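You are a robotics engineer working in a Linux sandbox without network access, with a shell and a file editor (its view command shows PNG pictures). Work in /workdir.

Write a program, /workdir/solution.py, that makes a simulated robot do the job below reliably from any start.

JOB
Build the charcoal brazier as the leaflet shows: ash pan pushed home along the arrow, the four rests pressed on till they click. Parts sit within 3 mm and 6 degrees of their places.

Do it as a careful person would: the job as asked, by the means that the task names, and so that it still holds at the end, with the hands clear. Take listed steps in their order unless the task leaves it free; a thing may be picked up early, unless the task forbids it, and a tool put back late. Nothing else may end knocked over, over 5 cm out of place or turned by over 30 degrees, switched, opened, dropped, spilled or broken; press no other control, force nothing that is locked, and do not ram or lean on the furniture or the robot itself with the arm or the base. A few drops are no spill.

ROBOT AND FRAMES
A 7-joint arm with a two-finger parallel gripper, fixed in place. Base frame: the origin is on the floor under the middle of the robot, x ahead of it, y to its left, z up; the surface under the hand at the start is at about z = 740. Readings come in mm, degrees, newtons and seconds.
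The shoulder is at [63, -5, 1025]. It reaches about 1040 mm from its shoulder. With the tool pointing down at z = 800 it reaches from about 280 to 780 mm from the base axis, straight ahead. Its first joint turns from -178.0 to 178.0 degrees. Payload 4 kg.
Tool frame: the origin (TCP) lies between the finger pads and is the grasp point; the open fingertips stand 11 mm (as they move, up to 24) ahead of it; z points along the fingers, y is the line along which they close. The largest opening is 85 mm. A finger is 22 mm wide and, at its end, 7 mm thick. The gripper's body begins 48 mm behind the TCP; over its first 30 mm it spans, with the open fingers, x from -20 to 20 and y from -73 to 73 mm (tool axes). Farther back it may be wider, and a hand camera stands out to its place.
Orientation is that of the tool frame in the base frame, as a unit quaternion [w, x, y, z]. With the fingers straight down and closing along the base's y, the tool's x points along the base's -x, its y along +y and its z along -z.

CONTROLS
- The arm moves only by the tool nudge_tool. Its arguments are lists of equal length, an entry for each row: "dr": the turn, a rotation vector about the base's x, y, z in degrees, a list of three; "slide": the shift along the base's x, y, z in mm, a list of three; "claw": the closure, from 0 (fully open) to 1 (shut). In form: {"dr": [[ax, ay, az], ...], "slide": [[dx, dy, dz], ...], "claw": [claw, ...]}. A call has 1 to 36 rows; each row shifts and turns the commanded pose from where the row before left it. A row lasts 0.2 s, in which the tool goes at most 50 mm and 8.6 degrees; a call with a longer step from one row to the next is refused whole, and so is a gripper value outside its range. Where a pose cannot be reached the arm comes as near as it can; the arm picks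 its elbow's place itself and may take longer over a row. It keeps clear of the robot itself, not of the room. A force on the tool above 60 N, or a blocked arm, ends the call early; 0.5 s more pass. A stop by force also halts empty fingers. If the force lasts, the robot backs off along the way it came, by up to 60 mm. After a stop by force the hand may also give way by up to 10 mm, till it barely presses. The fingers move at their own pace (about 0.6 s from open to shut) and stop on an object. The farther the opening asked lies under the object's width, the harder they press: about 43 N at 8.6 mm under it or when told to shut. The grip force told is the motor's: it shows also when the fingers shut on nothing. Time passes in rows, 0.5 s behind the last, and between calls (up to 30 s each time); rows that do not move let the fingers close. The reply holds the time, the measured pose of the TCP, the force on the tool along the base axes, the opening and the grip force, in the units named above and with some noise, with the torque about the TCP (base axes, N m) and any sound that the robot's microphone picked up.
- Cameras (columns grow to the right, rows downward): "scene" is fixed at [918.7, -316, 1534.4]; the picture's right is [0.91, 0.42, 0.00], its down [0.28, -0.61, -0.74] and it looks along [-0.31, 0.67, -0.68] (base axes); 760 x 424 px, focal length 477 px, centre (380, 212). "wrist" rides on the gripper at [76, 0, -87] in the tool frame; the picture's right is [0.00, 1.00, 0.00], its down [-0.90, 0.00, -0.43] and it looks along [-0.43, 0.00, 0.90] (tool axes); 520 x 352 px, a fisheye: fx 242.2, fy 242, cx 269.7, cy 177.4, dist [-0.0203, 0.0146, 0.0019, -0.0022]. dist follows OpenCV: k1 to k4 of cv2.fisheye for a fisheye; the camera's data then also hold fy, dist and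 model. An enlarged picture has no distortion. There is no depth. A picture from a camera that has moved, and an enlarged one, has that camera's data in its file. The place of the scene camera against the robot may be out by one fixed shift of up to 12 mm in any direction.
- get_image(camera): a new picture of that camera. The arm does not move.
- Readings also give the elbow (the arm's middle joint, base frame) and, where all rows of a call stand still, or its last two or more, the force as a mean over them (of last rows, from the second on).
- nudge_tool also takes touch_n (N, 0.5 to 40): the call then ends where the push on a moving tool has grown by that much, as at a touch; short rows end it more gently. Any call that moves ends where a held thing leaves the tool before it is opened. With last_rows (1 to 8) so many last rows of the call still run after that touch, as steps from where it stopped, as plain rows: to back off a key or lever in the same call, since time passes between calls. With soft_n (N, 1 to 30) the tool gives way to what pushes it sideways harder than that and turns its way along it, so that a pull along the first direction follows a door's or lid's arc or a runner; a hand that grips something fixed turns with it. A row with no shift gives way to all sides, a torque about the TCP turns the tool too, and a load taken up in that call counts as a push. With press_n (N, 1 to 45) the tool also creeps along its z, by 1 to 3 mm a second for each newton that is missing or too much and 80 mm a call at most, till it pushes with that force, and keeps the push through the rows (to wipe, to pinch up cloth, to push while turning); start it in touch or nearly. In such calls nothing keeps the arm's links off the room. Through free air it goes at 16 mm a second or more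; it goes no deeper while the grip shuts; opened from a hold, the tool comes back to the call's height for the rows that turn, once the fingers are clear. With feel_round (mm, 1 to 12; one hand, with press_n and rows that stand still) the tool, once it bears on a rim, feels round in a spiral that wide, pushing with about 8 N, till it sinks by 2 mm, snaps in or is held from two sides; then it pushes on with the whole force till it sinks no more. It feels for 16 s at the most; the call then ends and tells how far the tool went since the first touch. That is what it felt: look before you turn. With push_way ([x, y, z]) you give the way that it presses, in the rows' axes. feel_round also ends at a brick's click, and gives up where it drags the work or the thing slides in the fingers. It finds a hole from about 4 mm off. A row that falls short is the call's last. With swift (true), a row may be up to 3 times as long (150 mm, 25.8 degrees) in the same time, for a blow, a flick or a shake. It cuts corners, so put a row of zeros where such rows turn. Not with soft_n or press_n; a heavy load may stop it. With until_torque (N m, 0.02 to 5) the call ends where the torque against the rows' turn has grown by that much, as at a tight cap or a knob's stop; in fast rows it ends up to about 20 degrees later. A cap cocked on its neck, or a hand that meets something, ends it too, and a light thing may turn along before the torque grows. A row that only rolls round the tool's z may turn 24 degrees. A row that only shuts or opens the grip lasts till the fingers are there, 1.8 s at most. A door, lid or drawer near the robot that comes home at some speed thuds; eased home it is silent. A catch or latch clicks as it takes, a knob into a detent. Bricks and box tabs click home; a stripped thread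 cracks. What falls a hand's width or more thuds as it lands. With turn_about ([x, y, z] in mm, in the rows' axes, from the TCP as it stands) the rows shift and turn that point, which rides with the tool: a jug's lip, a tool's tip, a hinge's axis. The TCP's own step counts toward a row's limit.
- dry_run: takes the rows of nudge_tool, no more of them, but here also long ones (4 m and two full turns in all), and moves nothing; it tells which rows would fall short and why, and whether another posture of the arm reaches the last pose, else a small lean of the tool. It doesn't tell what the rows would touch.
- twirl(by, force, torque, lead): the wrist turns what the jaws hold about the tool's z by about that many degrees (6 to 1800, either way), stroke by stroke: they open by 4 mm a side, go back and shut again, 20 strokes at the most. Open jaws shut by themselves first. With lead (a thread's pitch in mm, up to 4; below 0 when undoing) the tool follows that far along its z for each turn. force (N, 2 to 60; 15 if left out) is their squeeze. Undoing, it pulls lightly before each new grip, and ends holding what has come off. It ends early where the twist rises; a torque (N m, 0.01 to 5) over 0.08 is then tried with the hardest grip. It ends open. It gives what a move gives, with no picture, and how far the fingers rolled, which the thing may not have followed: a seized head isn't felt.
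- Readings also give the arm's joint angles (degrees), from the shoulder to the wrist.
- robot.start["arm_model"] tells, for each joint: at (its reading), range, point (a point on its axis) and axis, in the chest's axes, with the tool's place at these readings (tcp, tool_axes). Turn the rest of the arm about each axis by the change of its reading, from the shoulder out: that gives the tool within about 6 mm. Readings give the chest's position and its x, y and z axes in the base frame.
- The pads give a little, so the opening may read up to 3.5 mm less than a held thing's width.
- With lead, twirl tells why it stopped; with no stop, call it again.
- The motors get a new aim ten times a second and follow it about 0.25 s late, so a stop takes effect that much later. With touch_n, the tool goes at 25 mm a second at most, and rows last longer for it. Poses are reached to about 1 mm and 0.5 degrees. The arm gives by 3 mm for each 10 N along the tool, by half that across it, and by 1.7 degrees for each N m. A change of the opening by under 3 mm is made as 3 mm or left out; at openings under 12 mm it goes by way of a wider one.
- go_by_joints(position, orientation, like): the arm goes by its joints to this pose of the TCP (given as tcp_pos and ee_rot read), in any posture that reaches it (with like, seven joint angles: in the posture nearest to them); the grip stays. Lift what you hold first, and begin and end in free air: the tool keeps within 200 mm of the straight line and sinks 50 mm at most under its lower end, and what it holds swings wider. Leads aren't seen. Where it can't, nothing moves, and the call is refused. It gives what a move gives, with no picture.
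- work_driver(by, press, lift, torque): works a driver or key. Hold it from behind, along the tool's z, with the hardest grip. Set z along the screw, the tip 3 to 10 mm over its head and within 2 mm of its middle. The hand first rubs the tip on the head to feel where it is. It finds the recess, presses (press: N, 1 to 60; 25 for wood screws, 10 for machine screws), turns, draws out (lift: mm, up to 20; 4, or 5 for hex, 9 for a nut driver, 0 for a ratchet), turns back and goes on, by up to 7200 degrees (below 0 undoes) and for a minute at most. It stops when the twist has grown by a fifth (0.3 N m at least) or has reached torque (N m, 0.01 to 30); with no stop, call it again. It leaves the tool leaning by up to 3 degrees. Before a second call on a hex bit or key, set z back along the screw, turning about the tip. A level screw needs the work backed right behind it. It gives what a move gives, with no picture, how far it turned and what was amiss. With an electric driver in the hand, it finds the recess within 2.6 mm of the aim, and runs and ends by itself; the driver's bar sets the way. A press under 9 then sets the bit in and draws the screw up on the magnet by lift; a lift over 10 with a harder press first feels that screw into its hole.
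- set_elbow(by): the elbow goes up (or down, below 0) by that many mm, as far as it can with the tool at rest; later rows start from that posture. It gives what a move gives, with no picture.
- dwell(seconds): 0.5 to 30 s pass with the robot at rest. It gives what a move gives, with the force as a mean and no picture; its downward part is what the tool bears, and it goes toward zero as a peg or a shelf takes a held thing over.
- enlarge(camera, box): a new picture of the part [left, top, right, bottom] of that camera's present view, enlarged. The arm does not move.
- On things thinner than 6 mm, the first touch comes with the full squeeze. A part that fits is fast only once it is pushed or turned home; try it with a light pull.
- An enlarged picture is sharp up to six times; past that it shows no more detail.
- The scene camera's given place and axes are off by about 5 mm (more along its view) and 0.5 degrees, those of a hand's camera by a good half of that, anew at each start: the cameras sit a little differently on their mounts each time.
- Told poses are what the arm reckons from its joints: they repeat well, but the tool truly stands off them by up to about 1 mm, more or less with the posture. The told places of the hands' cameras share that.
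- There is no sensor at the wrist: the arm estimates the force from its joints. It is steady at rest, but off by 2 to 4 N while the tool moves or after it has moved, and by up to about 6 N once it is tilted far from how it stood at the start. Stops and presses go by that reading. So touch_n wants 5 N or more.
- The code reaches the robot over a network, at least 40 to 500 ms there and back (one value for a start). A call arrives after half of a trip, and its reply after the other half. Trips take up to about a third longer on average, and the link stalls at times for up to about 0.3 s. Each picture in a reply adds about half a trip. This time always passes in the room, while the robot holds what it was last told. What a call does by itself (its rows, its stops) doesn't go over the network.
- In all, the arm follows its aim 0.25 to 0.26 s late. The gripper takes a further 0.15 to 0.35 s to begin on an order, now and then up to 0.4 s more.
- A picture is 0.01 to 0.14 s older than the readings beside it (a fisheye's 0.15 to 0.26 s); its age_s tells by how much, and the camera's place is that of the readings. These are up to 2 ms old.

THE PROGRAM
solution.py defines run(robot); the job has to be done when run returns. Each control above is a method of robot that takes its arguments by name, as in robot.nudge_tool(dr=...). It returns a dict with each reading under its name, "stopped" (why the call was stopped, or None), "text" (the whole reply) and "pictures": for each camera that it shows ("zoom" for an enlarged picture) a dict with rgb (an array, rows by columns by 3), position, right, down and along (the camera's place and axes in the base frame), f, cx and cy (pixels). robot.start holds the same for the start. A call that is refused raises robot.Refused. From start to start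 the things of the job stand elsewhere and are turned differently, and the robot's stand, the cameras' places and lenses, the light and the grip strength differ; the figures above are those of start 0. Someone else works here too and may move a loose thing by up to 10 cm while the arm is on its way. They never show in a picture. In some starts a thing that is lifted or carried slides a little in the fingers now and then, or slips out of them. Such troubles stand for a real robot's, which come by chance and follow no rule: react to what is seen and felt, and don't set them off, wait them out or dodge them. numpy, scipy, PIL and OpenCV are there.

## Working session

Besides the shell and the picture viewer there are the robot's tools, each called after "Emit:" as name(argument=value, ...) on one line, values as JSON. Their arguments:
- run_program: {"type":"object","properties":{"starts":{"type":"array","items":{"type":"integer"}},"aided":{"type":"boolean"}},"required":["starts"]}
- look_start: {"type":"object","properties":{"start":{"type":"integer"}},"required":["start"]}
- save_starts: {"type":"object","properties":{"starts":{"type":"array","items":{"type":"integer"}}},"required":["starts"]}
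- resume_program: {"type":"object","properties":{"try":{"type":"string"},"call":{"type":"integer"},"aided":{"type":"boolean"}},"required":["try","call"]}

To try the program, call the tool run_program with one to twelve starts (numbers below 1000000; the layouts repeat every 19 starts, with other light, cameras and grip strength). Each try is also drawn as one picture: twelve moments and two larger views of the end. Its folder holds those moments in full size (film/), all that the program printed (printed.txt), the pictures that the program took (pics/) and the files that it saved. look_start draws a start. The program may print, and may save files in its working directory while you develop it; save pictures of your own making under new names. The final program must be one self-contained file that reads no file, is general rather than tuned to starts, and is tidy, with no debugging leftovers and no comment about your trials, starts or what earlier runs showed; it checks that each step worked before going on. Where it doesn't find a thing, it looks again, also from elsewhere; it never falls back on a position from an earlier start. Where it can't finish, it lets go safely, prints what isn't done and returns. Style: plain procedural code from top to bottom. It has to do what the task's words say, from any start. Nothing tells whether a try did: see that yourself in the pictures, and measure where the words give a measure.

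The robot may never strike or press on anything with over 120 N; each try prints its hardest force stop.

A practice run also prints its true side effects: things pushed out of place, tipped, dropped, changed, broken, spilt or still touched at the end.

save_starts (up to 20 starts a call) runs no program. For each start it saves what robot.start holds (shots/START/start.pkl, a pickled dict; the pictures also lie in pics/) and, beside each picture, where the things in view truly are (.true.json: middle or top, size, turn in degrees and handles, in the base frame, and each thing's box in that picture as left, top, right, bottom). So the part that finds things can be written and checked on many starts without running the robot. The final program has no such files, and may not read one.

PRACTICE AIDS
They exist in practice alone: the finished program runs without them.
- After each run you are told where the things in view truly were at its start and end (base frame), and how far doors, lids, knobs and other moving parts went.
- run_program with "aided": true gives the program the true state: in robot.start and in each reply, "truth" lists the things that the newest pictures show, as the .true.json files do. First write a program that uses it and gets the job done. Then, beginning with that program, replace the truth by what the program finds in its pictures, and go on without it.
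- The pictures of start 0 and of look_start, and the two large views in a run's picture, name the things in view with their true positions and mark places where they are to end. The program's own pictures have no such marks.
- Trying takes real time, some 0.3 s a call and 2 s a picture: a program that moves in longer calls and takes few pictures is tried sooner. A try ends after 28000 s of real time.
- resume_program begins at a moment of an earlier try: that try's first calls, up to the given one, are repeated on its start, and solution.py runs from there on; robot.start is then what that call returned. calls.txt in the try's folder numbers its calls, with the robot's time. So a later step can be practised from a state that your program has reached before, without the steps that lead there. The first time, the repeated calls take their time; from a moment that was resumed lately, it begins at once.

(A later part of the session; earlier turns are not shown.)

```bash
cd /workdir && cat dev/p3_*.py
```

```text
# ---------------------------------------------------------------- pictures

def mount_of(shot, tool):
    """The camera's pose in the tool's axes, as it is told."""
    u, _, v = np.linalg.svd(np.column_stack([shot["right"], shot["down"], shot["along"]]))
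    return inv(tool) @ from_axes(shot["position"], *(u @ v).T)


def fisheye(points, tool):
    """Where points lie in the hand camera's own picture."""
    q = put(inv(tool @ S.mount), points)
    r = np.hypot(q[:, 0], q[:, 1]) + 1e-9
    a = np.minimum(np.arctan2(r, q[:, 2]), 1.5)
    a = a * np.polyval([*S.lens["dist"][::-1], 1], a * a)
    return q[:, :2] * (a / r)[:, None] * (S.lens["f"], S.lens["fy"]) + (S.lens["cx"], S.lens["cy"])


def picture(points):
    """An enlarged picture of the hand camera that takes in the points as far as it can."""
    note(S.robot.dwell(seconds=0.5))
    uv = fisheye(points, S.tool)
    first = np.array([60, 0])
    last = np.array(S.lens["rgb"].shape[1::-1]) - first
    low = np.clip(np.minimum(uv.min(0) - 8, uv.mean(0) - 100), first, last - 200)
    high = np.clip(uv.max(0) + 8, low + 200, last)
    return view_of(S.robot.enlarge(camera="wrist", box=[int(v) for v in (*low, *high)])["pictures"]["zoom"])


def view_of(shot):
    rgb = shot["rgb"].astype(np.float32)
    view = SimpleNamespace(tool=S.tool, f=shot["f"], centre=np.array([shot["cx"], shot["cy"]]),
                           size=np.array(rgb.shape[1::-1]), hand=finger_shape(round(S.gap)),
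                           tone=cv2.GaussianBlur(16 * np.sqrt(rgb + 4), (0, 0), 0.6), colours=colours(rgb))
    covered = np.zeros(rgb.shape[:2], np.uint8)
    for corners in view.hand.hulls:
        uv, depth = project(view, put(S.tool, corners))
        cv2.fillConvexPoly(covered, cv2.convexHull(uv[depth > 1].astype(np.int32)), 1)
    view.free = 1 - cv2.dilate(covered, np.ones((9, 9))).astype(np.float32)
    return view


def colours(rgb):
    """How well each pixel fits each colour, from -1 to 1. Brightness is judged against the table's wood."""
    r, g, b = np.moveaxis(cv2.GaussianBlur(rgb, (0, 0), 0.7), 2, 0)
    warmth, hue = (r - b) / (r + 20), (g - b) / np.maximum(r - b, 10)
    wooden = ramp(warmth, 0.28, 0.4) * ramp(hue, 0.15, 0.3)
    table = wooden > 0.9
    light = (r + g) / (np.median((r + g)[table]) if table.sum() > 2000 else 380)
    fits = {"wood": wooden * ramp(light, 0.5, 0.75), "dark": ramp(light, 0.7, 0.5),
            "pale": ramp(warmth, 0.25, 0.12) * ramp(light, 0.55, 0.75),
            "red": ramp(warmth, 0.3, 0.42) * ramp(hue, 0.36, 0.22),
            "yellow": 0.5 + ramp(warmth, 0.15, 0.35) * (ramp(hue, 0.25, 0.85) - 0.5)}
    return {name: (2 * share - 1).astype(np.float32) for name, share in fits.items()}


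def camera(view):
    return view.tool @ S.mount


def project(view, points):
    q = put(inv(camera(view)), points)
    return q[..., :2] / np.maximum(q[..., 2:], 1) * view.f + view.centre, q[..., 2]


def sample(image, uv):
    uv = uv.astype(np.float32)
    return cv2.remap(image, uv[..., 0], uv[..., 1], cv2.INTER_LINEAR)


# ---------------------------------------------------------------- finding a thing on the table

def top_view(views, centre, half):
    """A part of the table as seen from straight above.

    Its layer(z, what) maps, at the height z, a colour or the strength of edges that run at some angle.
    """
    low, high = np.subtract(centre, half), np.add(centre, half)
    x, y = np.meshgrid(np.arange(low[0], high[0], GRID), np.arange(low[1], high[1], GRID))

    @lru_cache(12)
    def level(z):
        points = np.dstack([x, y, 0 * x + TABLE + z])
        sums, total = 0, 1e-6
        for view in views:
            uv, depth = project(view, points)
            eye = camera(view)[:3, 3]
            seen = cv2.erode(sample(view.free, uv) * (depth > 1), np.ones((3, 3))) > 0.99
            weight = (seen * ((eye[2] - TABLE) ** 2 / ((points - eye) ** 2).sum(2)) ** 3).astype(np.float32)
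            tone = sample(cv2.GaussianBlur(view.tone, (0, 0), 0.3 * GRID * view.f / (eye[2] - TABLE)), uv)
            gx, gy = cv2.Sobel(tone, -1, 1, 0, ksize=1), cv2.Sobel(tone, -1, 0, 1, ksize=1)
            xx, yy, xy = (cv2.GaussianBlur((a * b).sum(2), (0, 0), 0.6) for a, b in ((gx, gx), (gy, gy), (gx, gy)))
            layers = [(yy - xx) / (xx + yy + 900), -2 * xy / (xx + yy + 900)]
            sums = sums + weight * np.array(layers + [sample(image, uv) for image in view.colours.values()])
            total = total + weight
        return dict(zip(["cos", "sin", *views[0].colours], sums / (total + 0.003)))

    @lru_cache(48)
    def layer(z, what):
        if isinstance(what, str):
            return level(z)[what]
        cos, sin = heading(2 * what)[:2].astype(np.float32)
        return level(z)["cos"] * cos + level(z)["sin"] * sin

    return SimpleNamespace(layer=layer, low=low, size=x.shape)


def search(kind, m, top):
    """The poses on the table at which a shape matches a top view, the best first, each with its score."""
    level = (abs(m.ways[:, 2]) < 0.1) & (m.radii == 0) & ~hidden(m.points, (0, 0, 500), m, np.eye(4))
    keep = np.flatnonzero(level)[::max(1, level.sum() // 110)]
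    marks = [(p, bearing(way), 1 / len(keep)) for p, way in zip(m.points[keep], m.ways[keep])]
    marks += [(p, colour, weight / len(points)) for colour, weight, points in m.paints for p in points]
    radius = max(np.hypot(*p[:2]) for p, _, _ in marks)
    pad = int(radius / GRID) + 2
    rows, columns = top.size
    best = np.full((rows - 2 * pad, columns - 2 * pad), -9, np.float32)
    yaws = np.zeros_like(best)
    for yaw in np.linspace(0, PERIOD[kind], int(np.radians(PERIOD[kind]) * radius / 9) + 1, endpoint=False):
        score = np.zeros_like(best)
        cells = pad + np.rint(put(flat(0, 0, 0, yaw), [p for p, _, _ in marks]) / GRID).astype(int)
        for (p, what, weight), (u, v, _) in zip(marks, cells):
            image = top.layer(6 * round(p[2] / 6), what if isinstance(what, str) else 15 * round((what + yaw) / 15) % 180)
            cv2.scaleAdd(image[v:v + len(best), u:u + best.shape[1]], weight, score, score)
        yaws[score > best] = yaw
        best = np.maximum(best, score)
    peaks = np.argwhere(best == cv2.dilate(best, np.ones((9, 9))))
    peaks = sorted(peaks, key=lambda cell: -best[tuple(cell)])[:30]
    return [(float(best[v, u]), flat(*(top.low + GRID * (pad + np.array([u, v]))), TABLE, yaws[v, u])) for v, u in peaks]


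# ---------------------------------------------------------------- fitting a shape's edges to pictures

def edge_profiles(m, T, view, blinds, width):
    """For each visible edge point: its place, how its picture shifts as it moves, and the edges across it."""
    eye = camera(view)[:3, 3]
    ways = m.ways @ T[:3, :3].T
    points = put(T, m.points)
    points += m.radii[:, None] * unit(np.cross(ways, points - eye))
    uv, depth = project(view, points)
    keep = (depth > 15) & (uv > 4).all(1) & (uv < view.size - 5).all(1)
    keep &= np.linalg.norm(np.cross(ways, unit(points - eye)), axis=1) > 0.15
    for other, B in [(m, T), (view.hand, view.tool), *blinds]:
        keep[keep] = ~hidden(points[keep], eye, other, B)
    points, ways, uv = points[keep], ways[keep], uv[keep]
    offsets = np.arange(-width - 1, width + 1.1, 0.5)
    if not keep.any():
        return points, points, np.zeros((0, len(offsets) - 4))
    tangent = unit(project(view, points + 0.1 * ways)[0] - uv)
    normal = tangent[:, ::-1] * (-1, 1)
    pull = np.column_stack([((project(view, points + 0.1 * d)[0] - uv) * normal).sum(1) * 10 for d in np.eye(3)])
    across = uv[:, None] + offsets[:, None] * normal[:, None]
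    tone = sum(cv2.remap(view.tone, *np.moveaxis(across + k * tangent[:, None], 2, 0).astype(np.float32),
                         cv2.INTER_LINEAR, borderMode=cv2.BORDER_REPLICATE) for k in (-1.5, 0, 1.5)) / 3
    return points, pull, np.linalg.norm(tone[:, 3:-1] - tone[:, 1:-3], axis=2)


def levers(points, pull, A):
    """How far edge points shift in their picture for shifts along, and turns about, the axes of A."""
    return np.hstack([pull @ A[:3, :3], np.radians(np.cross(points - A[:3, 3], pull) @ A[:3, :3])])


def best_overlay(J, profiles, spread):
    """The change of pose that lays most edge points on edges, by a narrowing random search."""
    random = np.random.default_rng(0)
    strength = (profiles / (profiles + 15)).astype(np.float32)
    strength -= cv2.blur(strength, (15, 1))
    count, middle = len(J), (profiles.shape[1] - 1) / 2
    mean, cover = np.zeros(len(spread)), np.diag(spread ** 2)
    for blur in (3, 2.5, 2, 1.5, 1, 1, 0.7):
        tries = random.multivariate_normal(mean, cover, 1200)
        cells = np.clip(np.rint(2 * tries @ J.T + middle), 0, 2 * middle).astype(int)
        score = cv2.GaussianBlur(strength, (13, 1), blur)[np.arange(count), cells].mean(1)
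        elite = tries[np.argsort(-score + 0.002 * ((tries / spread) ** 2).sum(1))[:30]]
        mean, cover = elite[:8].mean(0), 1.5 * np.cov(elite.T) + np.diag((0.01 * spread) ** 2)
    return mean


def nearest_edges(profiles):
    """Offset of the sharpest edge near the middle of each profile, and how much it counts."""
    offsets = (np.arange(profiles.shape[1]) - (profiles.shape[1] - 1) / 2) / 2
    a, b, c = profiles[:, :-2], profiles[:, 1:-1], profiles[:, 2:]
    peak = (b > a) & (b >= c) & (b > 3.5)
    k = np.argmax(peak * np.minimum(b, 30) * np.exp(-0.25 * offsets[1:-1] ** 2), axis=1)
    a, b, c, peak = (v[np.arange(len(k)), k] for v in (a, b, c, peak))
    return offsets[k + 1] + peak * 0.25 * (a - c) / np.minimum(a - 2 * b + c, -1e-6), peak * np.minimum(b / 15, 1)


def fit(m, T, views, spread, axes=None, blinds=(), trim=None):
    """The pose near T at which a shape's edges lie on those of the pictures, and the share of them that do.

    spread tells how far the pose may be off along and about the axes of a pose (its own, if none is given).
    With a spread for trim, the camera's place on the hand is corrected too.
    """
    axes = T if axes is None else axes
    spread = np.maximum(np.r_[spread, np.zeros(6) if trim is None else trim], 1e-3)
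    total = np.zeros(12)
    scale = max(view.f / np.linalg.norm(camera(view)[:3, 3] - put(T, m.points.mean(0))) for view in views)
    for width in (int(np.clip(2.5 * scale * spread[:3].max(), 20, 60)), 3, 3, 3):
        seen = [edge_profiles(m, T, view, blinds, width) for view in views]
        J = np.vstack([np.hstack([levers(points, pull, axes), -levers(points, pull, camera(view))])
                       for view, (points, pull, _) in zip(views, seen)])
        profiles = np.vstack([profile for _, _, profile in seen])
        if len(J) < 8:
            return T, 0.0
        if width > 3:
            step = best_overlay(J[::1 + len(J) // 500], profiles[::1 + len(J) // 500], spread)
        else:
            offsets, weights = nearest_edges(profiles)
            step = np.zeros(12)
            for _ in range(5):
                trust = weights / (1 + (offsets - J @ step) ** 2 / 1.5) ** 2 * min(1, 150 / len(J))
                step = np.linalg.solve(J.T @ (J * trust[:, None]) + np.diag(spread ** -2),
                                       J.T @ (trust * offsets) - total / spread ** 2)
        total += step
        T = axes @ pose(step[:3], step[3:6]) @ inv(axes) @ T
        if trim is not None:
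            S.mount = S.mount @ pose(step[6:9], step[9:])
    return T, float(np.mean(weights * (abs(offsets - J @ step) < 1.0)))


# ---------------------------------------------------------------- finding a thing that may lie anyhow

def strange_edges(view, known):
    """Maps of a view: the distance to the nearest edge of each direction that no known thing explains,
    and the height below which the known things hide what there is."""
    eye = camera(view)[:3, 3]
    slopes = np.array([cv2.Sobel(view.tone, -1, *order) for order in ((1, 0), (0, 1))])
    gx, gy = np.take_along_axis(slopes, (slopes ** 2).sum(0).argmax(2)[None, ..., None], 3)[..., 0]
    edges = (cv2.Canny(gx.astype(np.int16), gy.astype(np.int16), 25, 55, L2gradient=True) > 0) & (view.free > 0)
    pixels = box(*(np.arange(0, n, 3) for n in view.size[::-1]), (0,))[:, 1::-1]
    rays = np.c_[(pixels - view.centre) / view.f, np.ones(len(pixels))] @ camera(view)[:3, :3].T
    ground = eye + rays * (TABLE - eye[2]) / np.minimum(rays[:, 2:], -0.1)
    covers = [cover(put(inv(B), ground), put(inv(B), eye), m.solids) for m, B in known]
    covered = np.max([np.sign(c) if m is SHAPES["leaflet"] else c for c, (m, _) in zip(covers, known)], 0)
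    floor = (TABLE + covered * (eye[2] - TABLE)).reshape(len(np.unique(pixels[:, 1])), -1)
    floor = cv2.resize(cv2.erode(floor, np.ones((2, 2))), None, fx=3, fy=3)[:view.size[1], :view.size[0]]
    floor[view.free == 0] = floor[[0, -1]] = floor[:, [0, -1]] = np.inf
    explained = np.zeros((8, *edges.shape), np.uint8)
    for m, B in known:
        u, v, slant, length, z = outline(view, m.points, m.ways, m.radii, B[None])
        for k in np.flatnonzero(z[0] > floor[v[0], u[0]] - 6):
            cv2.circle(explained[slant[0, k]], (u[0, k], v[0, k]), 3, 1, -1)
    slant = np.degrees(np.arctan2(gx, -gy))
    lines = [edges & (abs(wrap(slant - 22.5 * k, 180)) < 20) & ~explained[[k - 1, k, k - 7]].any(0) for k in range(8)]
    return np.array([cv2.distanceTransform(1 - line.astype(np.uint8), cv2.DIST_L2, 3) for line in lines]), floor


def outline(view, points, ways, radii, poses):
    """For edge points at many poses: their pixel, direction (one of eight), foreshortening and height."""
    local = (inv(camera(view)) @ poses).astype(np.float32)
    q = local[:, :3, :3] @ points.T.astype(np.float32) + local[:, :3, 3:]
    w = local[:, :3, :3] @ ways.T.astype(np.float32)
    depth = np.maximum(q[:, 2], 20)
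    x, y = q[:, 0] / depth, q[:, 1] / depth
    dx, dy = w[:, 0] - x * w[:, 2], w[:, 1] - y * w[:, 2]
    length = np.hypot(dx, dy) + 1e-6
    aside = radii.astype(np.float32) / depth / length
    u, v = (np.clip(c * view.f + middle + 0.5, 0, size - 1).astype(int)
            for c, middle, size in zip((x - dy * aside, y + dx * aside), view.centre, view.size))
    slant = np.rint(np.arctan2(dy, dx) * (8 / np.pi)).astype(int) % 8
    return u, v, slant, length, poses[:, 2, :3] @ points.T + poses[:, 2, 3:]


def likeness(m, poses, views, maps, blur, count):
    """How well a shape fits the strange edges and the colours of some views, at each of many poses."""
    keep = np.flatnonzero(~hidden(m.points, (0, 0, 500), m, np.eye(4)))
    keep = keep[::max(1, len(keep) // count)]
    score = np.zeros(len(poses))
    for view, (distance, floor) in zip(views, maps):
        u, v, slant, length, z = outline(view, m.points[keep], m.ways[keep], m.radii[keep], poses)
        near = np.maximum(0, 1 - distance[slant, v, u] / blur)
        score += ((near - 0.25) * np.minimum(length, 1) * (z > floor[v, u] - 6)).mean(1)
        for colour, weight, points in m.paints:
            if isinstance(colour, str) and weight > 0:
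                u, v, _, _, z = outline(view, points, points, np.zeros(len(points)), poses)
                score += min(weight, 0.4) / 2 * (view.colours[colour][v, u] * (z > floor[v, u] - 6)).mean(1)
    return score / len(views)


def locate(m, attitudes, p, radius, views, known, guesses):
    """The pose that best fits a shape which has fallen near p, in about one of the attitudes or at a guess.

    Many random poses are tried, and the best of them are varied in ever smaller steps.
    """
    random = np.random.default_rng(0)
    maps = [strange_edges(view, known) for view in views]
    middle, size = m.middle, np.linalg.norm(m.high - m.low)

    def scattered(poses, shift, turn):
        new, centres = poses.copy(), poses[:, :3, :3] @ middle + poses[:, :3, 3]
        turns = Rotation.from_rotvec(random.normal(size=(len(poses), 3)) * turn, degrees=True).as_matrix()
        new[:, :3, :3] = turns @ poses[:, :3, :3]
        new[:, :3, 3] = centres + random.normal(size=(len(poses), 3)) * shift - new[:, :3, :3] @ middle
        new[:, 2, 3] += np.maximum(0, TABLE - 1 - (new[:, 2, :3] @ m.bounds.T).min(1) - new[:, 2, 3] - size / 20)
        return new

    def scores(poses, blur, count):
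        return np.concatenate([likeness(m, poses[k:k + 4000], views, maps, blur, count) for k in range(0, len(poses), 4000)])

    count = int(60000 + 3000 * radius)
    poses = np.array([shifted(flat(0, 0, 0, yaw) @ A @ pose(-middle), (*p[:2], 0)) for A in attitudes for yaw in range(0, 360, 4)])
    poses = scattered(poses[random.integers(len(poses), size=count)], (radius, radius, 0), random.uniform(0, 35, (count, 1)))
    poses[:, 2, 3] = TABLE - (poses[:, 2, :3] @ m.skin[::len(m.skin) // 30 + 1].T).min(1) + 125 * random.random(count) ** 2.5
    poses = np.array([*guesses, *poses[np.argsort(-scores(poses, 5 + size / 14, 40))[:500]]])
    for step, blur, keep in zip(np.geomspace(9, 0.8, 12), np.geomspace(5 + size / 14, 2.5, 12), np.geomspace(400, 12, 12)):
        brood = scattered(np.repeat(poses, 40, 0), step * np.array([0.7, 0.7, 1.2]), step * 150 / size)
        brood[::40] = poses
        score = scores(brood, blur, 70).reshape(-1, 40)
        poses = brood[40 * np.arange(len(poses)) + score.argmax(1)][np.argsort(-score.max(1))[:int(keep)]]
    poses = np.array([fit(m, T, views, (2, 2, 2, *[250 / size] * 3), blinds=known)[0] for T in [*poses, *guesses]])
    return poses[scores(poses, 2.5, 400).argmax()]
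```

```bash
cd /workdir && cat dev/p4_*.py dev/p5_*.py
```

```text
# ---------------------------------------------------------------- what the arm can reach, and what is in its way

def polar(T):
    """Azimuth and radius round the arm's base, height, the hand's twist against the azimuth, and its lean."""
    out = T[:3, 3] - SHOULDER
    upright = T @ np.diag([1.0, -1.0, -1.0, 1.0])
    yaw = yaw_of(upright)
    lean = turn_of(flat(0, 0, 0, -yaw) @ upright)
    return np.array([bearing(out), np.hypot(*out[:2]), T[2, 3], wrap(yaw - bearing(out)), *lean[:2]])


def unpolar(v):
    p = SHOULDER + v[1] * heading(v[0])
    return flat(p[0], p[1], v[2], v[0] + v[3]) @ pose(turn=(v[4], v[5], 0)) @ np.diag([1.0, -1.0, -1.0, 1.0])


def wrist_of(T):
    return T[..., :3, 3] - WRIST * T[..., :3, 2] - SHOULDER


def stretch(T):
    """How far the wrist is from the shoulder at tool poses; infinite where the arm can't take a pose.

    Poses at which the upper arm would lean back count as such: the shoulder flips over there.
    """
    x, y, z = np.moveaxis(wrist_of(T), -1, 0)
    out, span = np.hypot(x, y), np.sqrt(x * x + y * y + z * z)
    upper, fore = (np.arctan2(z, out) + side * np.arccos(np.clip((span ** 2 + a * a - b * b) / (2 * span * a), -1, 1))
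                   for side, a, b in ((1, UPPER_ARM, FOREARM), (-1, FOREARM, UPPER_ARM)))
    straight = (x * T[..., 0, 2] + y * T[..., 1, 2]) / out * np.cos(fore) + T[..., 2, 2] * np.sin(fore)
    off_base = np.linalg.norm(T[..., :2, 3] - SHOULDER[:2], axis=-1)
    return np.where((258 < span) & (span < REACH) & (upper < 1.52) & (off_base > 225) & (straight > -0.4), span, np.inf)


def strain(tools):
    """How awkward rows of tool poses are; infinite if one is out of reach or twists the wrist too far."""
    tools = np.asarray(tools)
    twist = abs(wrap(bearing(tools[..., :3, 1]) + 90 - bearing(wrist_of(tools)))).max(-1)
    return np.maximum(0, stretch(tools).max(-1) - 680) / 20 + np.where(twist < 155, (twist / 130) ** 4, np.inf)


def others(*left_out):
    return [t for t in S.things if t is not S.held and t not in left_out]


def in_the_way(m, poses, things, margin):
    """The things that a shape comes too near at any of the poses."""
    return [t for t in things if any(touching(m, T, SHAPES[t.kind], t.pose, margin) for T in poses)]


def burden():
    """The hand and what it holds, as shapes with their poses in the tool's axes."""
    return [(hand_shape(round(S.gap)), np.eye(4))] + ([(SHAPES[S.held.kind], S.grip)] if S.held else [])


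def headroom():
    """The height at which things are carried over all else but the leaflet."""
    return max([put(t.pose, SHAPES[t.kind].bounds)[:, 2].max() for t in others() if t.kind != "leaflet"] + [TABLE + 126]) + 20


def overhead(T):
    lowest = min(put(T @ G, m.skin)[:, 2].min() for m, G in burden())
    return raised(T, max(0, headroom() - lowest))


def tucked(T):
    """The nearest pose, further in or out, that is within reach and clear of the leaflet."""
    outward = heading(bearing(T[:3, 3] - SHOULDER))
    tall = [t for t in S.things if t.kind == "leaflet"]
    for d in sorted(range(-400, 250, 8), key=abs):
        U = shifted(T, d * outward)
        if stretch(U) < np.inf and not any(in_the_way(m, [U @ G], tall, 12) for m, G in burden()):
            return U
    return T


# ---------------------------------------------------------------- moving the arm

def note(reply):
    """Takes in the readings of a reply."""
    w, x, y, z = reply["ee_rot"]
    S.reply = reply
    S.tool = pose(reply["tcp_pos"], Rotation.from_quat([x, y, z, w]).as_rotvec(degrees=True))
    S.gap = reply["finger_gap"]
    S.clicked = S.clicked or "snap" in str(reply.get("heard"))
    if S.held and S.gap < S.width - min(3, S.width / 2):
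        thing, S.held = S.held, None
        thing.lost = S.tool @ S.grip
        raise Trouble(f"the {thing.kind} has left the fingers")


def between(A, B, t):
    T = pose(turn=t * turn_of(B @ inv(A))) @ A
    T[:3, 3] = A[:3, 3] + t * (B[:3, 3] - A[:3, 3])
    return T


def follow(path, speed=200.0, **options):
    """Moves the tool through the poses of path, easing in and out. Tells why it was stopped, if it was."""
    path = [S.tool] + list(path)
    steps = [apart(A, B) for A, B in zip(path, path[1:])]
    clock = np.r_[0, np.cumsum([max(d / speed, a / 40, 1e-6) for d, a in steps])] / ROW_TIME
    calls = int(np.ceil(clock[-1] / 29))
    span = clock[-1] / calls
    easing = [0.3, 0.65] if speed > 60 and span > 2 else []
    pace = np.array(easing + [1.0] * int(np.ceil(span - 2 * sum(easing))) + easing[::-1])
    for call in range(calls):
        last, slide, dr = S.tool, [], []
        for t in span * (call + np.cumsum(pace) / pace.sum()):
            k = min(np.searchsorted(clock, t) - 1, len(steps) - 1)
            T = between(path[k], path[k + 1], (t - clock[k]) / (clock[k + 1] - clock[k]))
            d, w = T[:3, 3] - last[:3, 3], turn_of(T @ inv(last))
            share = 1 / max(1, np.linalg.norm(d) / 49, np.linalg.norm(w) / 8.4)
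            slide.append((d * share).tolist())
            dr.append((w * share).tolist())
            last = between(last, T, share)
        note(S.robot.nudge_tool(dr=dr, slide=slide, claw=[S.claw] * len(dr), **options))
        if S.reply["stopped"]:
            break
    return S.reply["stopped"]


def move(path, speed=200.0):
    stopped = follow(path, speed)
    if stopped:
        raise Trouble(f"a move was stopped: {stopped}")


def way_left(T):
    """The shift that brings the held part, or else the TCP, to where it is at a pose of the tool.

    It is given in whole mm, since the arm goes by those.
    """
    point = S.grip[:3, 3] if S.held else np.zeros(3)
    return np.rint(put(T, point) - put(S.tool, point))


def aim(T):
    """Takes out what is left of the way to a pose."""
    if apart(S.tool, T)[1] > 0.7:
        move([T], 60)
    if way_left(T).any():
        move([shifted(S.tool, way_left(T))], 60)
    if np.linalg.norm(way_left(T)) > 3 or apart(S.tool, T)[1] > 2:
        raise Trouble("a pose was not reached")


def rise():
    """Goes straight up till the hand and what it holds are above the things on the table."""
    height = overhead(S.tool)[2, 3] - S.tool[2, 3]
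    if height > 3:
        move([tucked(raised(S.tool, h)) for h in np.linspace(0, height, int(height / 25) + 2)[1:]], 150)


def travel(goal):
    """Takes the hand up, round the arm's base and down to a pose."""
    rise()
    top = overhead(goal)
    a, b = polar(S.tool), polar(top)
    wrist = S.reply["joint angles"][6]
    a[3] = wrist + wrap(a[3] - wrist)
    count = int(abs((b - a) / (5, 40, 40, 10, 10, 10)).max()) + 2
    move([tucked(overhead(unpolar(a + (b - a) * t))) for t in np.linspace(0, 1, count)[1:]], 230)
    height = top[2, 3] - goal[2, 3]
    if height > 3 or apart(S.tool, goal)[0] > 6:
        move([tucked(raised(goal, h)) for h in np.linspace(height, 0, int(height / 25) + 2)[1:-1]] + [goal], 120)


def straighten():
    """Brings the elbow back into line when it has swung aside, so that the first joint doesn't run into its end."""
    az = bearing(wrist_of(S.tool))
    if abs(S.reply["joint angles"][0] - az) > 45:
        twist = np.clip(polar(S.tool)[3], -140, 140)
        travel(tool_at(SHOULDER + 440 * heading(az) + (0, 0, 40), az + twist))
        note(S.robot.go_by_joints(position=S.reply["tcp_pos"], orientation=S.reply["ee_rot"], like=[az, 12, 0, 88, 0, 80, twist]))


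def feel(goal, force=13.0, speed=25.0):
    """Shifts straight to a pose unless something is met, and tells how far short of it the tool has ended."""
    way = way_left(goal)
    end = shifted(S.tool, way)
    follow([end], speed, touch_n=force)
    return float((end[:3, 3] - S.tool[:3, 3]) @ unit(way))


def press(force, **options):
    still = [[0, 0, 0]] * 10
    note(S.robot.nudge_tool(dr=still, slide=still, claw=[S.claw] * 10, press_n=force, push_way=[0, 0, -1], **options))


def jaws(gap):
    S.claw = float(np.clip(1 - gap / 85, 0, 1))
    note(S.robot.nudge_tool(dr=[[0, 0, 0]], slide=[[0, 0, 0]], claw=[S.claw]))


def lift_off():
    """Takes the shut fingers up from what they pressed on. The arm stops once when it feels that thing leave."""
    up = raised(S.tool, 40)
    if follow([up], 20):
        move([up], 60)


# ---------------------------------------------------------------- knowing where the things are
# A thing is "fixed", "racked" (a panel in the rack), "loose" (level on the table), "astray" (lying anyhow) or "built".
# While it has to be looked for again, its "lost" is the pose near which it should be.

def add_thing(kind, T, state):
    S.things.append(Thing(kind=kind, pose=T, state=state, site=None, stuck=False, lost=None, upset=False,
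                          tries=0, searches=0))
    return S.things[-1]


def blinds(*left_out):
    held = [(SHAPES[S.held.kind], S.tool @ S.grip)] if S.held else []
    return held + [(SHAPES[t.kind], t.pose) for t in others(*left_out)]


def built():
    return [t for t in S.things if t.state == "built"]


def brazier():
    """The frame and all that is built on it, as one shape."""
    m = shape()
    add_shape(m, SHAPES["frame"], np.eye(4))
    for part in built():
        add_shape(m, SHAPES[part.kind], part.site)
    m.paints = [] if len(built()) > 4 else SHAPES["frame"].paints
    return m


def share_in_view(points, tool, covers):
    """The share of the points that the camera sees from a tool pose, past some shapes."""
    uv, eye = fisheye(points, tool), put(tool, S.mount[:3, 3])
    seen = (uv > (60, 0)).all(1) & (uv < np.array(S.lens["rgb"].shape[1::-1]) - (60, 0)).all(1)
    for m, T in [(finger_shape(round(S.gap)), tool), *covers]:
        seen[seen] = ~hidden(points[seen], eye, m, T)
    return seen.mean()


def look_from_above(p, radius, height, twist=None, aside=(0, 0, 0)):
    """A picture of the table round p, from over it or over a point aside of it, with the fingers out of the way."""
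    az = bearing(p - SHOULDER)
    twist = np.clip(S.reply["joint angles"][6], -110, 110) if twist is None else twist
    for back in [*sorted(range(-200, 700, 20), key=abs), 0]:
        d = aside - back * heading(az)
        slant = np.degrees(np.arctan2(np.linalg.norm(d), height)) * unit(np.cross((0, 0, 1), d))
        T = pose(turn=slant) @ tool_at((0, 0, 0), az + twist, 10)
        T = shifted(T, (*p[:2], TABLE + height) + d - put(T, S.mount[:3, 3]))
        if stretch(T) < REACH - 10:
            break
    travel(tucked(overhead(T)))
    return picture(np.vstack([circle((*p[:2], z), radius) for z in (TABLE, max(TABLE, p[2]) + 60)]))


def survey(twist, shift=0):
    """Pictures of all of the table that the arm can reach."""
    azimuths = sorted(np.arange(-48, 81, 32) + shift, reverse=bool(polar(S.tool)[0] > 16))
    return [look_from_above(SHOULDER + 590 * heading(az), 380, 500, twist) for az in azimuths]


def find(kind, views, top, known, m=None, guess=None):
    """Where a kind of thing shows best in a top view, apart from the known things, and the share of its edges that do.

    The share is 0 if the thing doesn't show.
    """
    m = m or SHAPES[kind]
    covers = [(SHAPES[t.kind], t.pose) for t in known]
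    results, scores = [(0, 0, None)], []
    for score, T in search(kind, m, top):
        if len(scores) >= 4 or score < max([LEAST_SCORE[kind]] + [best - 0.3 for best in scores]):
            break
        if any(hidden(put(T, [(0, 0, -1)]), put(T, (0, 0, 2000)), other, B)[0] for other, B in covers):
            continue
        scores.append(score)
        starts = [T @ flat(0, 0, 0, a) for a in (range(0, 360, 20) if kind == "toppled rest" else (0,))]
        starts += [guess] if guess is not None and np.linalg.norm((T - guess)[:2, 3]) < 8 else []
        for start in starts:
            turn = {"rest": 0, "toppled rest": 9}.get(kind, 3)
            T, share = fit(m, start, views, (2.5, 2.5, 0, 0, 0, turn), blinds=covers)
            results.append((score + 2 * share, share, T))
    _, share, T = max(results, key=lambda result: result[0])
    return T, share * (share > LEAST_SHARE[kind])


def calibrate(frame_pose):
    """Finds how the camera really sits on the hand, from three looks at the frame. Gives the frame's pose."""
    side = np.sign(S.reply["joint angles"][6]) or 1
    views = [look_from_above(frame_pose[:3, 3], 140, height, twist * side)
             for twist, height in ((115, 300), (0, 350), (-115, 300))]
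    m = SHAPES["frame"]
    for _, T in search("frame", m, top_view(views, frame_pose[:2, 3], 270))[:2]:
        S.mount = mount_of(S.lens, S.home)
        T, _ = fit(m, T, views, (3, 3, 0, 0, 0, 2), trim=(3.5, 3.5, 3.5, 0.3, 0.3, 0.3))
        T, share = fit(m, T, views, (1, 1, 0, 0, 0, 0.5), trim=(1, 1, 1, 0.2, 0.2, 0.2))
        if share > 0.55:
            return T
    S.mount = mount_of(S.lens, S.home)
    raise Trouble("the looks at the frame don't agree")


def add_rack(T, views):
    """Adds the rack and its four panels, of which the reddest is the front."""
    S.rack = add_thing("rack", T, "fixed")
    redness = []
    for slot in SLOTS:
        points = put(T @ slot, box(range(-60, 61, 10), (0,), (70, 82)))
        redness.append(sum(sample(view.colours["red"] + 1, project(view, points[None])[0]).sum() for view in views))
    for k, slot in enumerate(SLOTS):
        add_thing("front" if k == np.argmax(redness) else "wall", T @ slot, "racked").site = slot


def take_stock():
    """Looks over the table till the frame and all the other things are found."""
    side = np.sign(S.reply["joint angles"][6]) or 1
    missing = ["bowl", "griddle", "pan", "rack", "grate", "rest", "rest", "rest", "rest", "leaflet"]
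    for twist, shift in ((90 * side, 0), (-90 * side, 16), (0, -16)):
        straighten()
        views = survey(twist, shift)
        if not S.frame:
            T, share = find("frame", views, top_view(views, *WHOLE_TABLE), [])
            try:
                S.frame = share and add_thing("frame", calibrate(T), "loose")
            except Trouble:
                continue
        top = top_view(views, *WHOLE_TABLE)
        for kind in missing[:] if S.frame else []:
            T, share = find(kind, views, top, S.things, rack_shape(True) if kind == "rack" else None)
            if share:
                missing.remove(kind)
                add_rack(T, views) if kind == "rack" else add_thing(kind, T, "fixed" if kind == "leaflet" else "loose")
        if S.frame and set(missing) <= {"leaflet"}:
            S.table = ConvexHull(np.vstack([footprint(t.kind, t.pose) for t in S.things])).equations
            return
    raise Trouble("not found: " + ", ".join(missing if S.frame else ["frame"]))


def footprint(kind, T):
    skin = SHAPES[kind].skin
    return put(T, skin[skin[:, 2] < 1])[:, :2]


def set_pose(thing, T):
    """Notes a thing's pose; the parts on the frame and the panels in the rack go with it."""
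    change, thing.pose = T @ inv(thing.pose), T
    for t in S.things:
        if (thing is S.frame and t.state in ("built", "astray")) or (thing is S.rack and t.state == "racked"):
            t.pose = change @ t.pose


def whole(thing):
    """A thing's shape, and the things that it is made of."""
    return (brazier(), [thing, *built()]) if thing is S.frame else (SHAPES[thing.kind], [thing])


def confirm(thing, *views):
    """Corrects a thing's pose by pictures. Tells whether it is still about there."""
    thing = S.rack if thing.state == "racked" else thing
    m, members = whole(thing)
    spread = (2, 2, 2, 2, 2, 2) if thing.state == "astray" else (3, 3, 0, 0, 0, 2 * bool(PERIOD[thing.kind]))
    T, share = fit(m, thing.pose, views, spread, blinds=blinds(*members))
    if share > LEAST_SHARE[thing.kind] + 0.1:
        set_pose(thing, T)
    return share > LEAST_SHARE[thing.kind] + 0.1


def spot(thing, views, area):
    """Searches pictures for a thing on the table; a rest that was upset may have toppled. Tells whether it was found."""
    m, members = whole(thing)
    top = top_view(views, *area)
    forms = {kind: SHAPES[kind] for kind in RESTS} if thing.kind in RESTS and thing.upset else {thing.kind: m}
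    results = [(*find(kind, views, top, others(*members), m, thing.pose), kind) for kind, m in forms.items()]
    T, share, kind = max(results, key=lambda result: result[1])
    if share:
        thing.kind, thing.state = kind, "loose"
        set_pose(thing, flat(*T[:3, 3], yaw_of(thing.pose) + wrap(yaw_of(T) - yaw_of(thing.pose), PERIOD[kind] or 1e-6)))
    return share > 0


def surroundings(thing, radius):
    return thing.pose[:2, 3], radius + 40 + np.linalg.norm(SHAPES[thing.kind].bounds[:, :2], axis=1).max()


def seek(thing):
    """Looks for a thing that is not where it was: near there from two sides, then all over the table."""
    for twist in (None, -100 * (np.sign(S.reply["joint angles"][6]) or 1)):
        if spot(thing, [look_from_above(thing.pose[:3, 3], 240, 420, twist)], surroundings(thing, 170)):
            return
    if not spot(thing, survey(90, 8), WHOLE_TABLE):
        raise Trouble(f"the {thing.kind} is not to be found")


def review(p, *needed):
    """Looks at the table round p, and brings what is known of the loose things there up to date."""
    view = look_from_above(p, 230, 380)
    lost = []
    for t in others():
        if t.state == "loose" and np.linalg.norm((t.pose[:3, 3] - p)[:2]) < 260:
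            shown = share_in_view(put(t.pose, SHAPES[t.kind].points[::5]), S.tool, blinds(*whole(t)[1]))
            if (shown > 0.75 or t in needed) and not confirm(t, view):
                lost.append(t)
    for t in lost:
        if not spot(t, [view], surroundings(t, 130)):
            seek(t)


def look_round(p, radius, height, first):
    """Three pictures of the table round p from different sides."""
    az = bearing(p - SHOULDER) + first
    return [look_from_above(p, radius, height, aside=140 * heading(az + a)) for a in (0, 120, 240)]


def find_fallen(thing):
    """Looks for a part that may have fallen, first from afar and then from close by, and notes how it lies."""
    kind = "rest" if thing.kind in RESTS else thing.kind
    m = FACES.get(kind) or SHAPES[kind]
    attitudes = [np.eye(4)] + [ON_ITS_FACE] * (kind in ("rest", *FACES)) + [ON_ITS_SIDE] * (kind in FACES)
    guesses = [thing.pose, thing.lost] + [S.frame.pose @ site for name, site in STEPS if name == kind]
    if kind in FACES:
        guesses += [S.rack.pose @ slot @ flat(x, 0, 0) for slot in SLOTS for x in range(-48, 49, 16)]
    thing.searches += 1
    p = put(thing.lost, m.middle)
    views = look_round(np.r_[p[:2], TABLE], 230, 380, 60 + 40 * thing.searches)
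    if np.linalg.norm((p - S.frame.pose[:3, 3])[:2]) < 260 and not confirm(S.frame, *views):
        spot(S.frame, views, surroundings(S.frame, 100))
    for t in others(thing):
        t.upset = t.upset or np.linalg.norm((p - t.pose[:3, 3])[:2]) < 200
    T = locate(m, attitudes, p, 55 if thing.searches % 2 else 100, views, blinds(thing), guesses)
    thing.kind, thing.pose, was = kind, T, thing.pose
    close = look_round(put(T, m.middle), 25 + m.high[0] * 1.3, 280, 40 * thing.searches)
    T = locate(m, attitudes, put(T, m.middle), 10, close + views * (kind != "rest"), blinds(thing), [T, *guesses])
    T, share = fit(m, T, close, (1, 1, 1, 1, 1, 1), blinds=blinds(thing))
    thing.pose, thing.upset = was, True
    if share > 0.5:
        settle(thing, T)
        review(put(T, m.middle))
    elif kind in FACES:
        raise Trouble(f"the {kind} is not to be found")
    else:
        thing.pose = flat(*p[:2], TABLE, yaw_of(thing.lost))
        seek(thing)
    thing.lost, thing.searches = None, 0


def settle(thing, T):
    """Notes a fallen part's pose; of those that look the same, the one that stands most upright."""
    if thing.kind in FACES:
        T = T @ UPSIDE_DOWN if thing.kind == "wall" and T[2, 2] < 0 else T
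        T = T @ flat(0, 0, 0, 180) if T[2, 1] < 0 else T
        if thing.state == "racked" and np.linalg.norm((T - thing.pose)[:3, 3]) < 4 and tilt_of(T) < 5:
            return
    elif thing.kind == "rest" and tilt_of(T) > 40:
        thing.kind, T = "toppled rest", T @ flat(0, 0, 0, bearing(-T[2, :2])) @ inv(ON_ITS_SIDE)
    level = thing.kind not in FACES and abs(T[2, 3] - TABLE) < 4 and tilt_of(T) < (12 if thing.kind in RESTS else 3)
    thing.pose, thing.state = (laid_flat(thing.kind, T), "loose") if level else (T, "astray")


def laid_flat(kind, T):
    """The pose in which a part would lie on the table, straight below a pose."""
    attitude = ON_ITS_FACE if kind in FACES else np.eye(4)
    low = flat(0, 0, TABLE, yaw_of(T @ inv(attitude))) @ attitude
    return shifted(low, (put(T, SHAPES[kind].middle) - put(low, SHAPES[kind].middle)) * (1, 1, 0))
```

```bash
cd /workdir && cat dev/p6_*.py
```

```text
# ---------------------------------------------------------------- choosing grips and places

def way_to(kind, site, frame):
    """The poses through which a part comes to a site on the frame, from the last back to the first."""
    way = [frame @ P for P in PAN_WAY[::-1]] if kind == "pan" else [frame @ site]
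    return way + [raised(way[-1], h) for h in (30, max(52, TABLE + 150 - way[-1][2, 3]))]


def alike(kind, site):
    """The turns of a site that give the same result."""
    return [site @ flat(0, 0, 0, a) for a in range(0, 360, PERIOD[kind] or 30)]


def skid(start, goal, grip):
    """How far the frame's far corner has to skid sideways when it is slid by a post.

    The frame follows its post like a trailer, and the fingers can twist it only a little.
    """
    D = inv(start) @ goal
    turn = np.radians(yaw_of(D))
    way = complex(*D[:2, 3]) * np.exp(-0.5j * turn) / np.sinc(turn / (2 * np.pi))
    return abs((way / complex(*unit(grip.pose[:2, 3]))).imag - 94 * turn) + 10 * abs(turn)


def arc(start, goal, t):
    """The pose a share t along the even, level arc between two poses."""
    turn = np.radians(yaw_of(inv(start) @ goal)) + 1e-6
    way = complex(*(goal - start)[:2, 3]) * np.expm1(1j * turn * t) / np.expm1(1j * turn)
    return shifted(start @ flat(0, 0, 0, np.degrees(turn * t)), (way.real, way.imag, 0))


def best_plan(thing, start, ways, lifting=True):
    """The best grip to take a thing at start and bring it along one of the ways, with the loose things in its way."""
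    grips = [grip for grip in GRIPS[thing.kind]
             if grip.lifts == lifting and (thing is not S.frame or skid(start, ways[0][0], grip) < 32)]
    holds = np.array([grip.pose for grip in grips]).reshape(-1, 1, 4, 4)
    takes = np.array([raised(start @ flat(0, 0, h), up) for h, up in ((0, 0), (25, 0), (50, 0), (50, 40))]) @ holds
    brings = np.array(ways) @ holds[:, None]
    swing = abs(wrap(bearing(brings[:, :, 0, :3, 1]) - bearing(takes[:, :1, :3, 1])))
    costs = (strain(takes) + [grip.cost for grip in grips])[:, None] + strain(brings) + swing / 400
    near = others(*whole(thing)[1])
    beside = [t for t in near if ways[0][0][2, 3] < TABLE + 1 or not (t is S.frame or t.state == "built")]
    if thing.kind == "pan" and in_the_way(SHAPES["pan"], [raised(start, h) for h in (15, 30)], built(), 0):
        return None     # it is caught under the front

    @lru_cache(None)
    def met_taking(g):
        return in_the_way(hand_shape(grips[g].opening), takes[g], near, 3.5)

    best = SimpleNamespace(cost=np.inf)
    for g, w in zip(*np.unravel_index(np.argsort(costs, axis=None), costs.shape)):
        if costs[g, w] >= best.cost:
            break
        if not all(map(is_light, met_taking(g))) or costs[g, w] + 6 * len(met_taking(g)) >= best.cost:
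            continue
        hand = hand_shape(grips[g].opening)
        met = met_taking(g) + in_the_way(hand, brings[g, w], near, 3.5)
        met += in_the_way(SHAPES[thing.kind], ways[w], beside, 7 if lifting else 11)
        blockers = list(dict.fromkeys(met))
        cost = costs[g, w] + 6 * len(blockers)
        lowest = min(put(T, hand.skin)[:, 2].min() for T in (takes[g, 0], brings[g, w, 0]))
        if all(map(is_light, blockers)) and cost < best.cost and lowest > TABLE + 2:
            sweep = [(hand, [*takes[g], *brings[g, w]]), (SHAPES[thing.kind], ways[w])]
            best = SimpleNamespace(act=carry if lifting else slide, cost=cost, grip=grips[g], way=ways[w],
                                   blockers=blockers, sweep=sweep)
    return best if best.cost < np.inf else None


def is_light(thing):
    return thing.state in ("loose", "astray") and thing.kind not in ("frame", *FACES) and not thing.stuck


def on_table(kind, T, overhang=5):
    corners = put(T, SHAPES[kind].skin)
    return (corners[corners[:, 2] < TABLE + 1, :2] @ S.table[:, :2].T + S.table[:, 2]).max() < overhang


def places_near(thing, turns):
    """Other poses on the table for a thing, the nearest first, each with the length of the move."""
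    m, low = SHAPES[thing.kind], laid_flat(thing.kind, thing.pose)
    shifts = [np.zeros(3)] + [d * heading(a) for d in range(25, 400, 25) for a in range(0, 360, 15)]
    moves = [(np.linalg.norm(d) + abs(turn) * m.high[0] / 70, d, turn) for d in shifts for turn in turns]
    for length, d, turn in sorted(moves, key=lambda option: option[0])[1:]:
        T = shifted(low @ flat(0, 0, 0, turn), d)
        if on_table(thing.kind, T):
            yield length, T


def plan_shift(thing, goal):
    """How to bring a thing to another place on the table: lifted if it can be, else slid or dragged."""
    plan = best_plan(thing, thing.pose, [[raised(goal, h) for h in (0, 30, 90)]])
    if plan or thing.state == "astray":
        return plan or plan_drag(thing, thing.pose, goal)
    distance, angle = apart(thing.pose, goal)
    way = [arc(goal, thing.pose, t) for t in np.linspace(0, 1, int(distance / 30 + angle / 15) + 2)[:-1]]
    return best_plan(thing, thing.pose, [way], lifting=False)


def plan_drag(thing, start, goal):
    """How to drag a fallen part off what it lies on and to a goal, with the shut fingers pressed on it."""
    m, near, low = SHAPES[thing.kind], others(thing), laid_flat(thing.kind, start)
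    way = (put(goal, m.middle) - put(low, m.middle)) * (1, 1, 0)
    steps = np.linspace(0, 1, int(np.linalg.norm(way) / 10) + 2)[1:, None] * way
    lows = [shifted(low, d) for d in steps]
    props = in_the_way(m, [low, raised(low, 10)], near, 5)
    met = in_the_way(m, [shifted(raised(start, 4), d) for d in steps], near, -0.5)
    met += in_the_way(m, lows, [t for t in near if t not in props], 5) + in_the_way(m, lows[-1:], props, 3)
    if not all(map(is_light, met)):
        return None
    for aside in [np.zeros(3)] + [28 * heading(a) for a in range(0, 360, 60)]:
        below = put(low, m.middle) * (1, 1, 0) + aside + (0, 0, TABLE - 1)
        height = 1000 * cover(put(inv(start), [below]), put(inv(start), below + (0, 0, 1000)), m.solids)[0]
        tools = [tool_at(below + (0, 0, height), yaw, lean) @ pose((0, 0, -24)) for yaw in ANY_WAY for lean in (0, 20)]
        paths = [[raised(T, 50), T, *[shifted(T, d) for d in steps[::-3]], shifted(T, way - (0, 0, height - 8))] for T in tools]
        for path in sorted(paths, key=strain) if height else []:
            blockers = list(dict.fromkeys(met + in_the_way(hand_shape(0), path, near, 4)))
            if strain(path) < np.inf and all(map(is_light, blockers)):
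                return SimpleNamespace(act=drag, tool=path[1], shift=way, blockers=blockers,
                                       sweep=[(hand_shape(0), path), (m, lows)])
    return None


def pivots(panel):
    """The ways to shove a flat panel against a side of the rack and tip it up there, till it leans on the rack.

    Each has the panel's poses from flat to standing, and the places of the shoved edge's middle.
    """
    low = laid_flat(panel.kind, panel.pose)
    for side, edge, offset in product(range(4), range(4), (0, 20, 40, -20)):
        half, out = (78, 74.3)[::1 - 2 * (side % 2)]
        wide, deep = (68, 45)[::1 - 2 * (edge % 2)]
        rack, seat = S.rack.pose @ QUARTERS[side] @ flat(0, -out, 0), inv(QUARTERS[edge]) @ ON_ITS_FACE
        skew = yaw_of(inv(rack) @ low @ inv(seat))
        corner = np.copysign(wide, skew)
        if abs(skew) < 50 and wide - offset < half - 4 and (panel.kind, edge) != ("front", 2):
            flats = [rack @ flat(corner * (1 - offset / wide), 0, 0, a) @ flat(-corner, -deep, 0) for a in np.linspace(skew, 0, 5)]
            flats.insert(0, flats[0] @ flat(0, -12, 0))
            tipped = [flats[-1] @ pose((0, deep - a / 32, 0), (-a, 0, 0)) @ flat(0, -deep, 0) for a in (24, 48, 72, 96)]
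            arch = [(0, deep, 0) + (2 * deep - 1.5 - a / 60) * np.roll(heading(180 - a), 1) for a in np.linspace(3, 94.5, 24)]
            yield SimpleNamespace(poses=[T @ seat for T in flats + tipped], cost=abs(skew) + 100 * (edge % 2),
                                  shoves=[T @ flat(0, -deep, 0) for T in [flats[0] @ flat(0, -16, 0), *flats[1:]]],
                                  arch=[flats[-1] @ flat(*p) for p in arch])


def plan_stand(panel, takeable):
    """The next step in standing up a panel that can't be gripped as it lies: dragging it to the rack, or tipping it up."""
    m, near, plans = SHAPES[panel.kind], others(panel, S.rack), []
    for plan, shove in product(pivots(panel), SHOVES):
        tools = [T @ shove for T in [raised(plan.shoves[0], 50), *plan.shoves, *plan.arch[::-4]]]
        if strain(tools) < np.inf and all(on_table(panel.kind, T, 25) for T in plan.poses[:6]):
            met = in_the_way(hand_shape(0), tools, near, 2) + in_the_way(m, plan.poses, near, 3)
            if all(map(is_light, met)) and takeable(plan.poses[-1]):
                plans.append(SimpleNamespace(**vars(plan), act=tip_up, shove=shove, blockers=list(dict.fromkeys(met)),
                                             sweep=[(hand_shape(0), tools), (m, plan.poses)]))

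    def onward(T):
        best = np.inf, None
        for plan in plans:
            distance = np.linalg.norm(put(T, m.middle) - put(plan.poses[0], m.middle))
            cost = plan.cost + 150 * len(plan.blockers) + distance + 100 * (distance > 9)
            if cost < best[0]:
                step = plan if distance <= 9 else plan_drag(panel, T, plan.poses[0])
                if step and cost + 150 * len(step.blockers) * (step is not plan) < best[0]:
                    best = cost + 150 * len(step.blockers) * (step is not plan), plan if step is plan or plan.blockers else step
        return best[1]

    step = onward(panel.pose)
    for _, T in [] if step else places_near(panel, (0,)):
        if not in_the_way(m, [T], others(panel), 12) and (step := plan_drag(panel, panel.pose, T)) and (onward(T) or not plans):
            break
    if not step:
        raise Trouble(f"the {panel.kind} can't be stood up")
    return step


def plan_righting(rest, T):
    """How to stand up a rest that lies toppled at a pose."""
    if abs(T[2, 3] - TABLE) > 0.1:
        return None
    stands = [flat(*T[:3, 3], yaw) @ inv(ON_ITS_SIDE) for yaw in ANY_WAY]
    return best_plan(rest, T, [[raised(stand, h) for h in (0, 30, 90)] for stand in stands])


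def plan_elsewhere(thing, suits):
    """How to bring a thing to the nearest free place that suits."""
    best = None
    for length, T in places_near(thing, (0, 45, -45, 90, -90) if PERIOD[thing.kind] else (0,)):
        if best and length > best.cost:
            break
        if not in_the_way(SHAPES[thing.kind], [T], others(thing), 25) and suits(T):
            plan = plan_shift(thing, T)
            if plan and (not best or length + 200 * len(plan.blockers) < best.cost):
                best, plan.cost = plan, length + 200 * len(plan.blockers)
    if not best:
        thing.stuck = True
        raise Trouble(f"there is no better place for the {thing.kind}")
    return best


def workable(frame):
    """Whether every part can be put on the frame at this pose, clear of the rack and the leaflet."""
    fixed = [t for t in others() if t.state in ("fixed", "racked")]
    if in_the_way(SHAPES["pan"], [frame @ P for P in PAN_WAY], fixed, 8):
        return False
    if not any(push_fits(push, frame, fixed) for push in PUSHES):
        return False
    for kind, site in STEPS:
        way = way_to(kind, site, frame)
        grips = [grip for grip in GRIPS[kind] if grip.lifts and (grip.pose[1, 2] > 0.1 if kind == "pan" else grip.lean <= 24)]
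        tools = np.array(way) @ np.array([grip.pose for grip in grips])[:, None]
        if all(in_the_way(hand_shape(grips[g].opening), tools[g], fixed, 6) for g in np.flatnonzero(strain(tools) < np.inf)):
            return False
    return True


def push_fits(push, frame, things):
    tools = [frame @ flat(0, y, z) @ push for y, z in ((-90, 80), (-90, 18), (-27, 18))]
    return strain(tools) < np.inf and not in_the_way(hand_shape(0), tools, things, 3.5)


def plan_frame():
    """How to slide the frame to the nearest pose at which it can be built on, with room for error."""
    best, m = None, SHAPES["frame"]
    fixed = [t for t in others() if t.state in ("fixed", "racked")]
    light = [t for t in others() if is_light(t) and t.kind != "pan"]
    for length, T in places_near(S.frame, range(-180, 180, 15)):
        if best and length > best.cost:
            break
        outward = 12 * heading(bearing(T[:3, 3] - SHOULDER))
        if in_the_way(m, [T], fixed, 25) or not all(workable(shifted(T, outward) @ flat(0, 0, 0, a)) for a in (-6, 6)):
            continue
        plan = plan_shift(S.frame, T)
        if plan:
            pan_way = [T @ P for P in PAN_WAY]
            plan.blockers += [t for t in in_the_way(m, [T], light, 35) if t.kind in RESTS and t not in plan.blockers]
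            later = in_the_way(SHAPES["pan"], pan_way, light, 10)
            plan.cost = length + sum(90 + 2 * SHAPES[t.kind].high[0] for t in plan.blockers + later)
            plan.sweep.append((SHAPES["pan"], pan_way))
            best = plan if not best or plan.cost < best.cost else best
    if not best:
        raise Trouble("there is no place where the frame can be built on")
    return best
```

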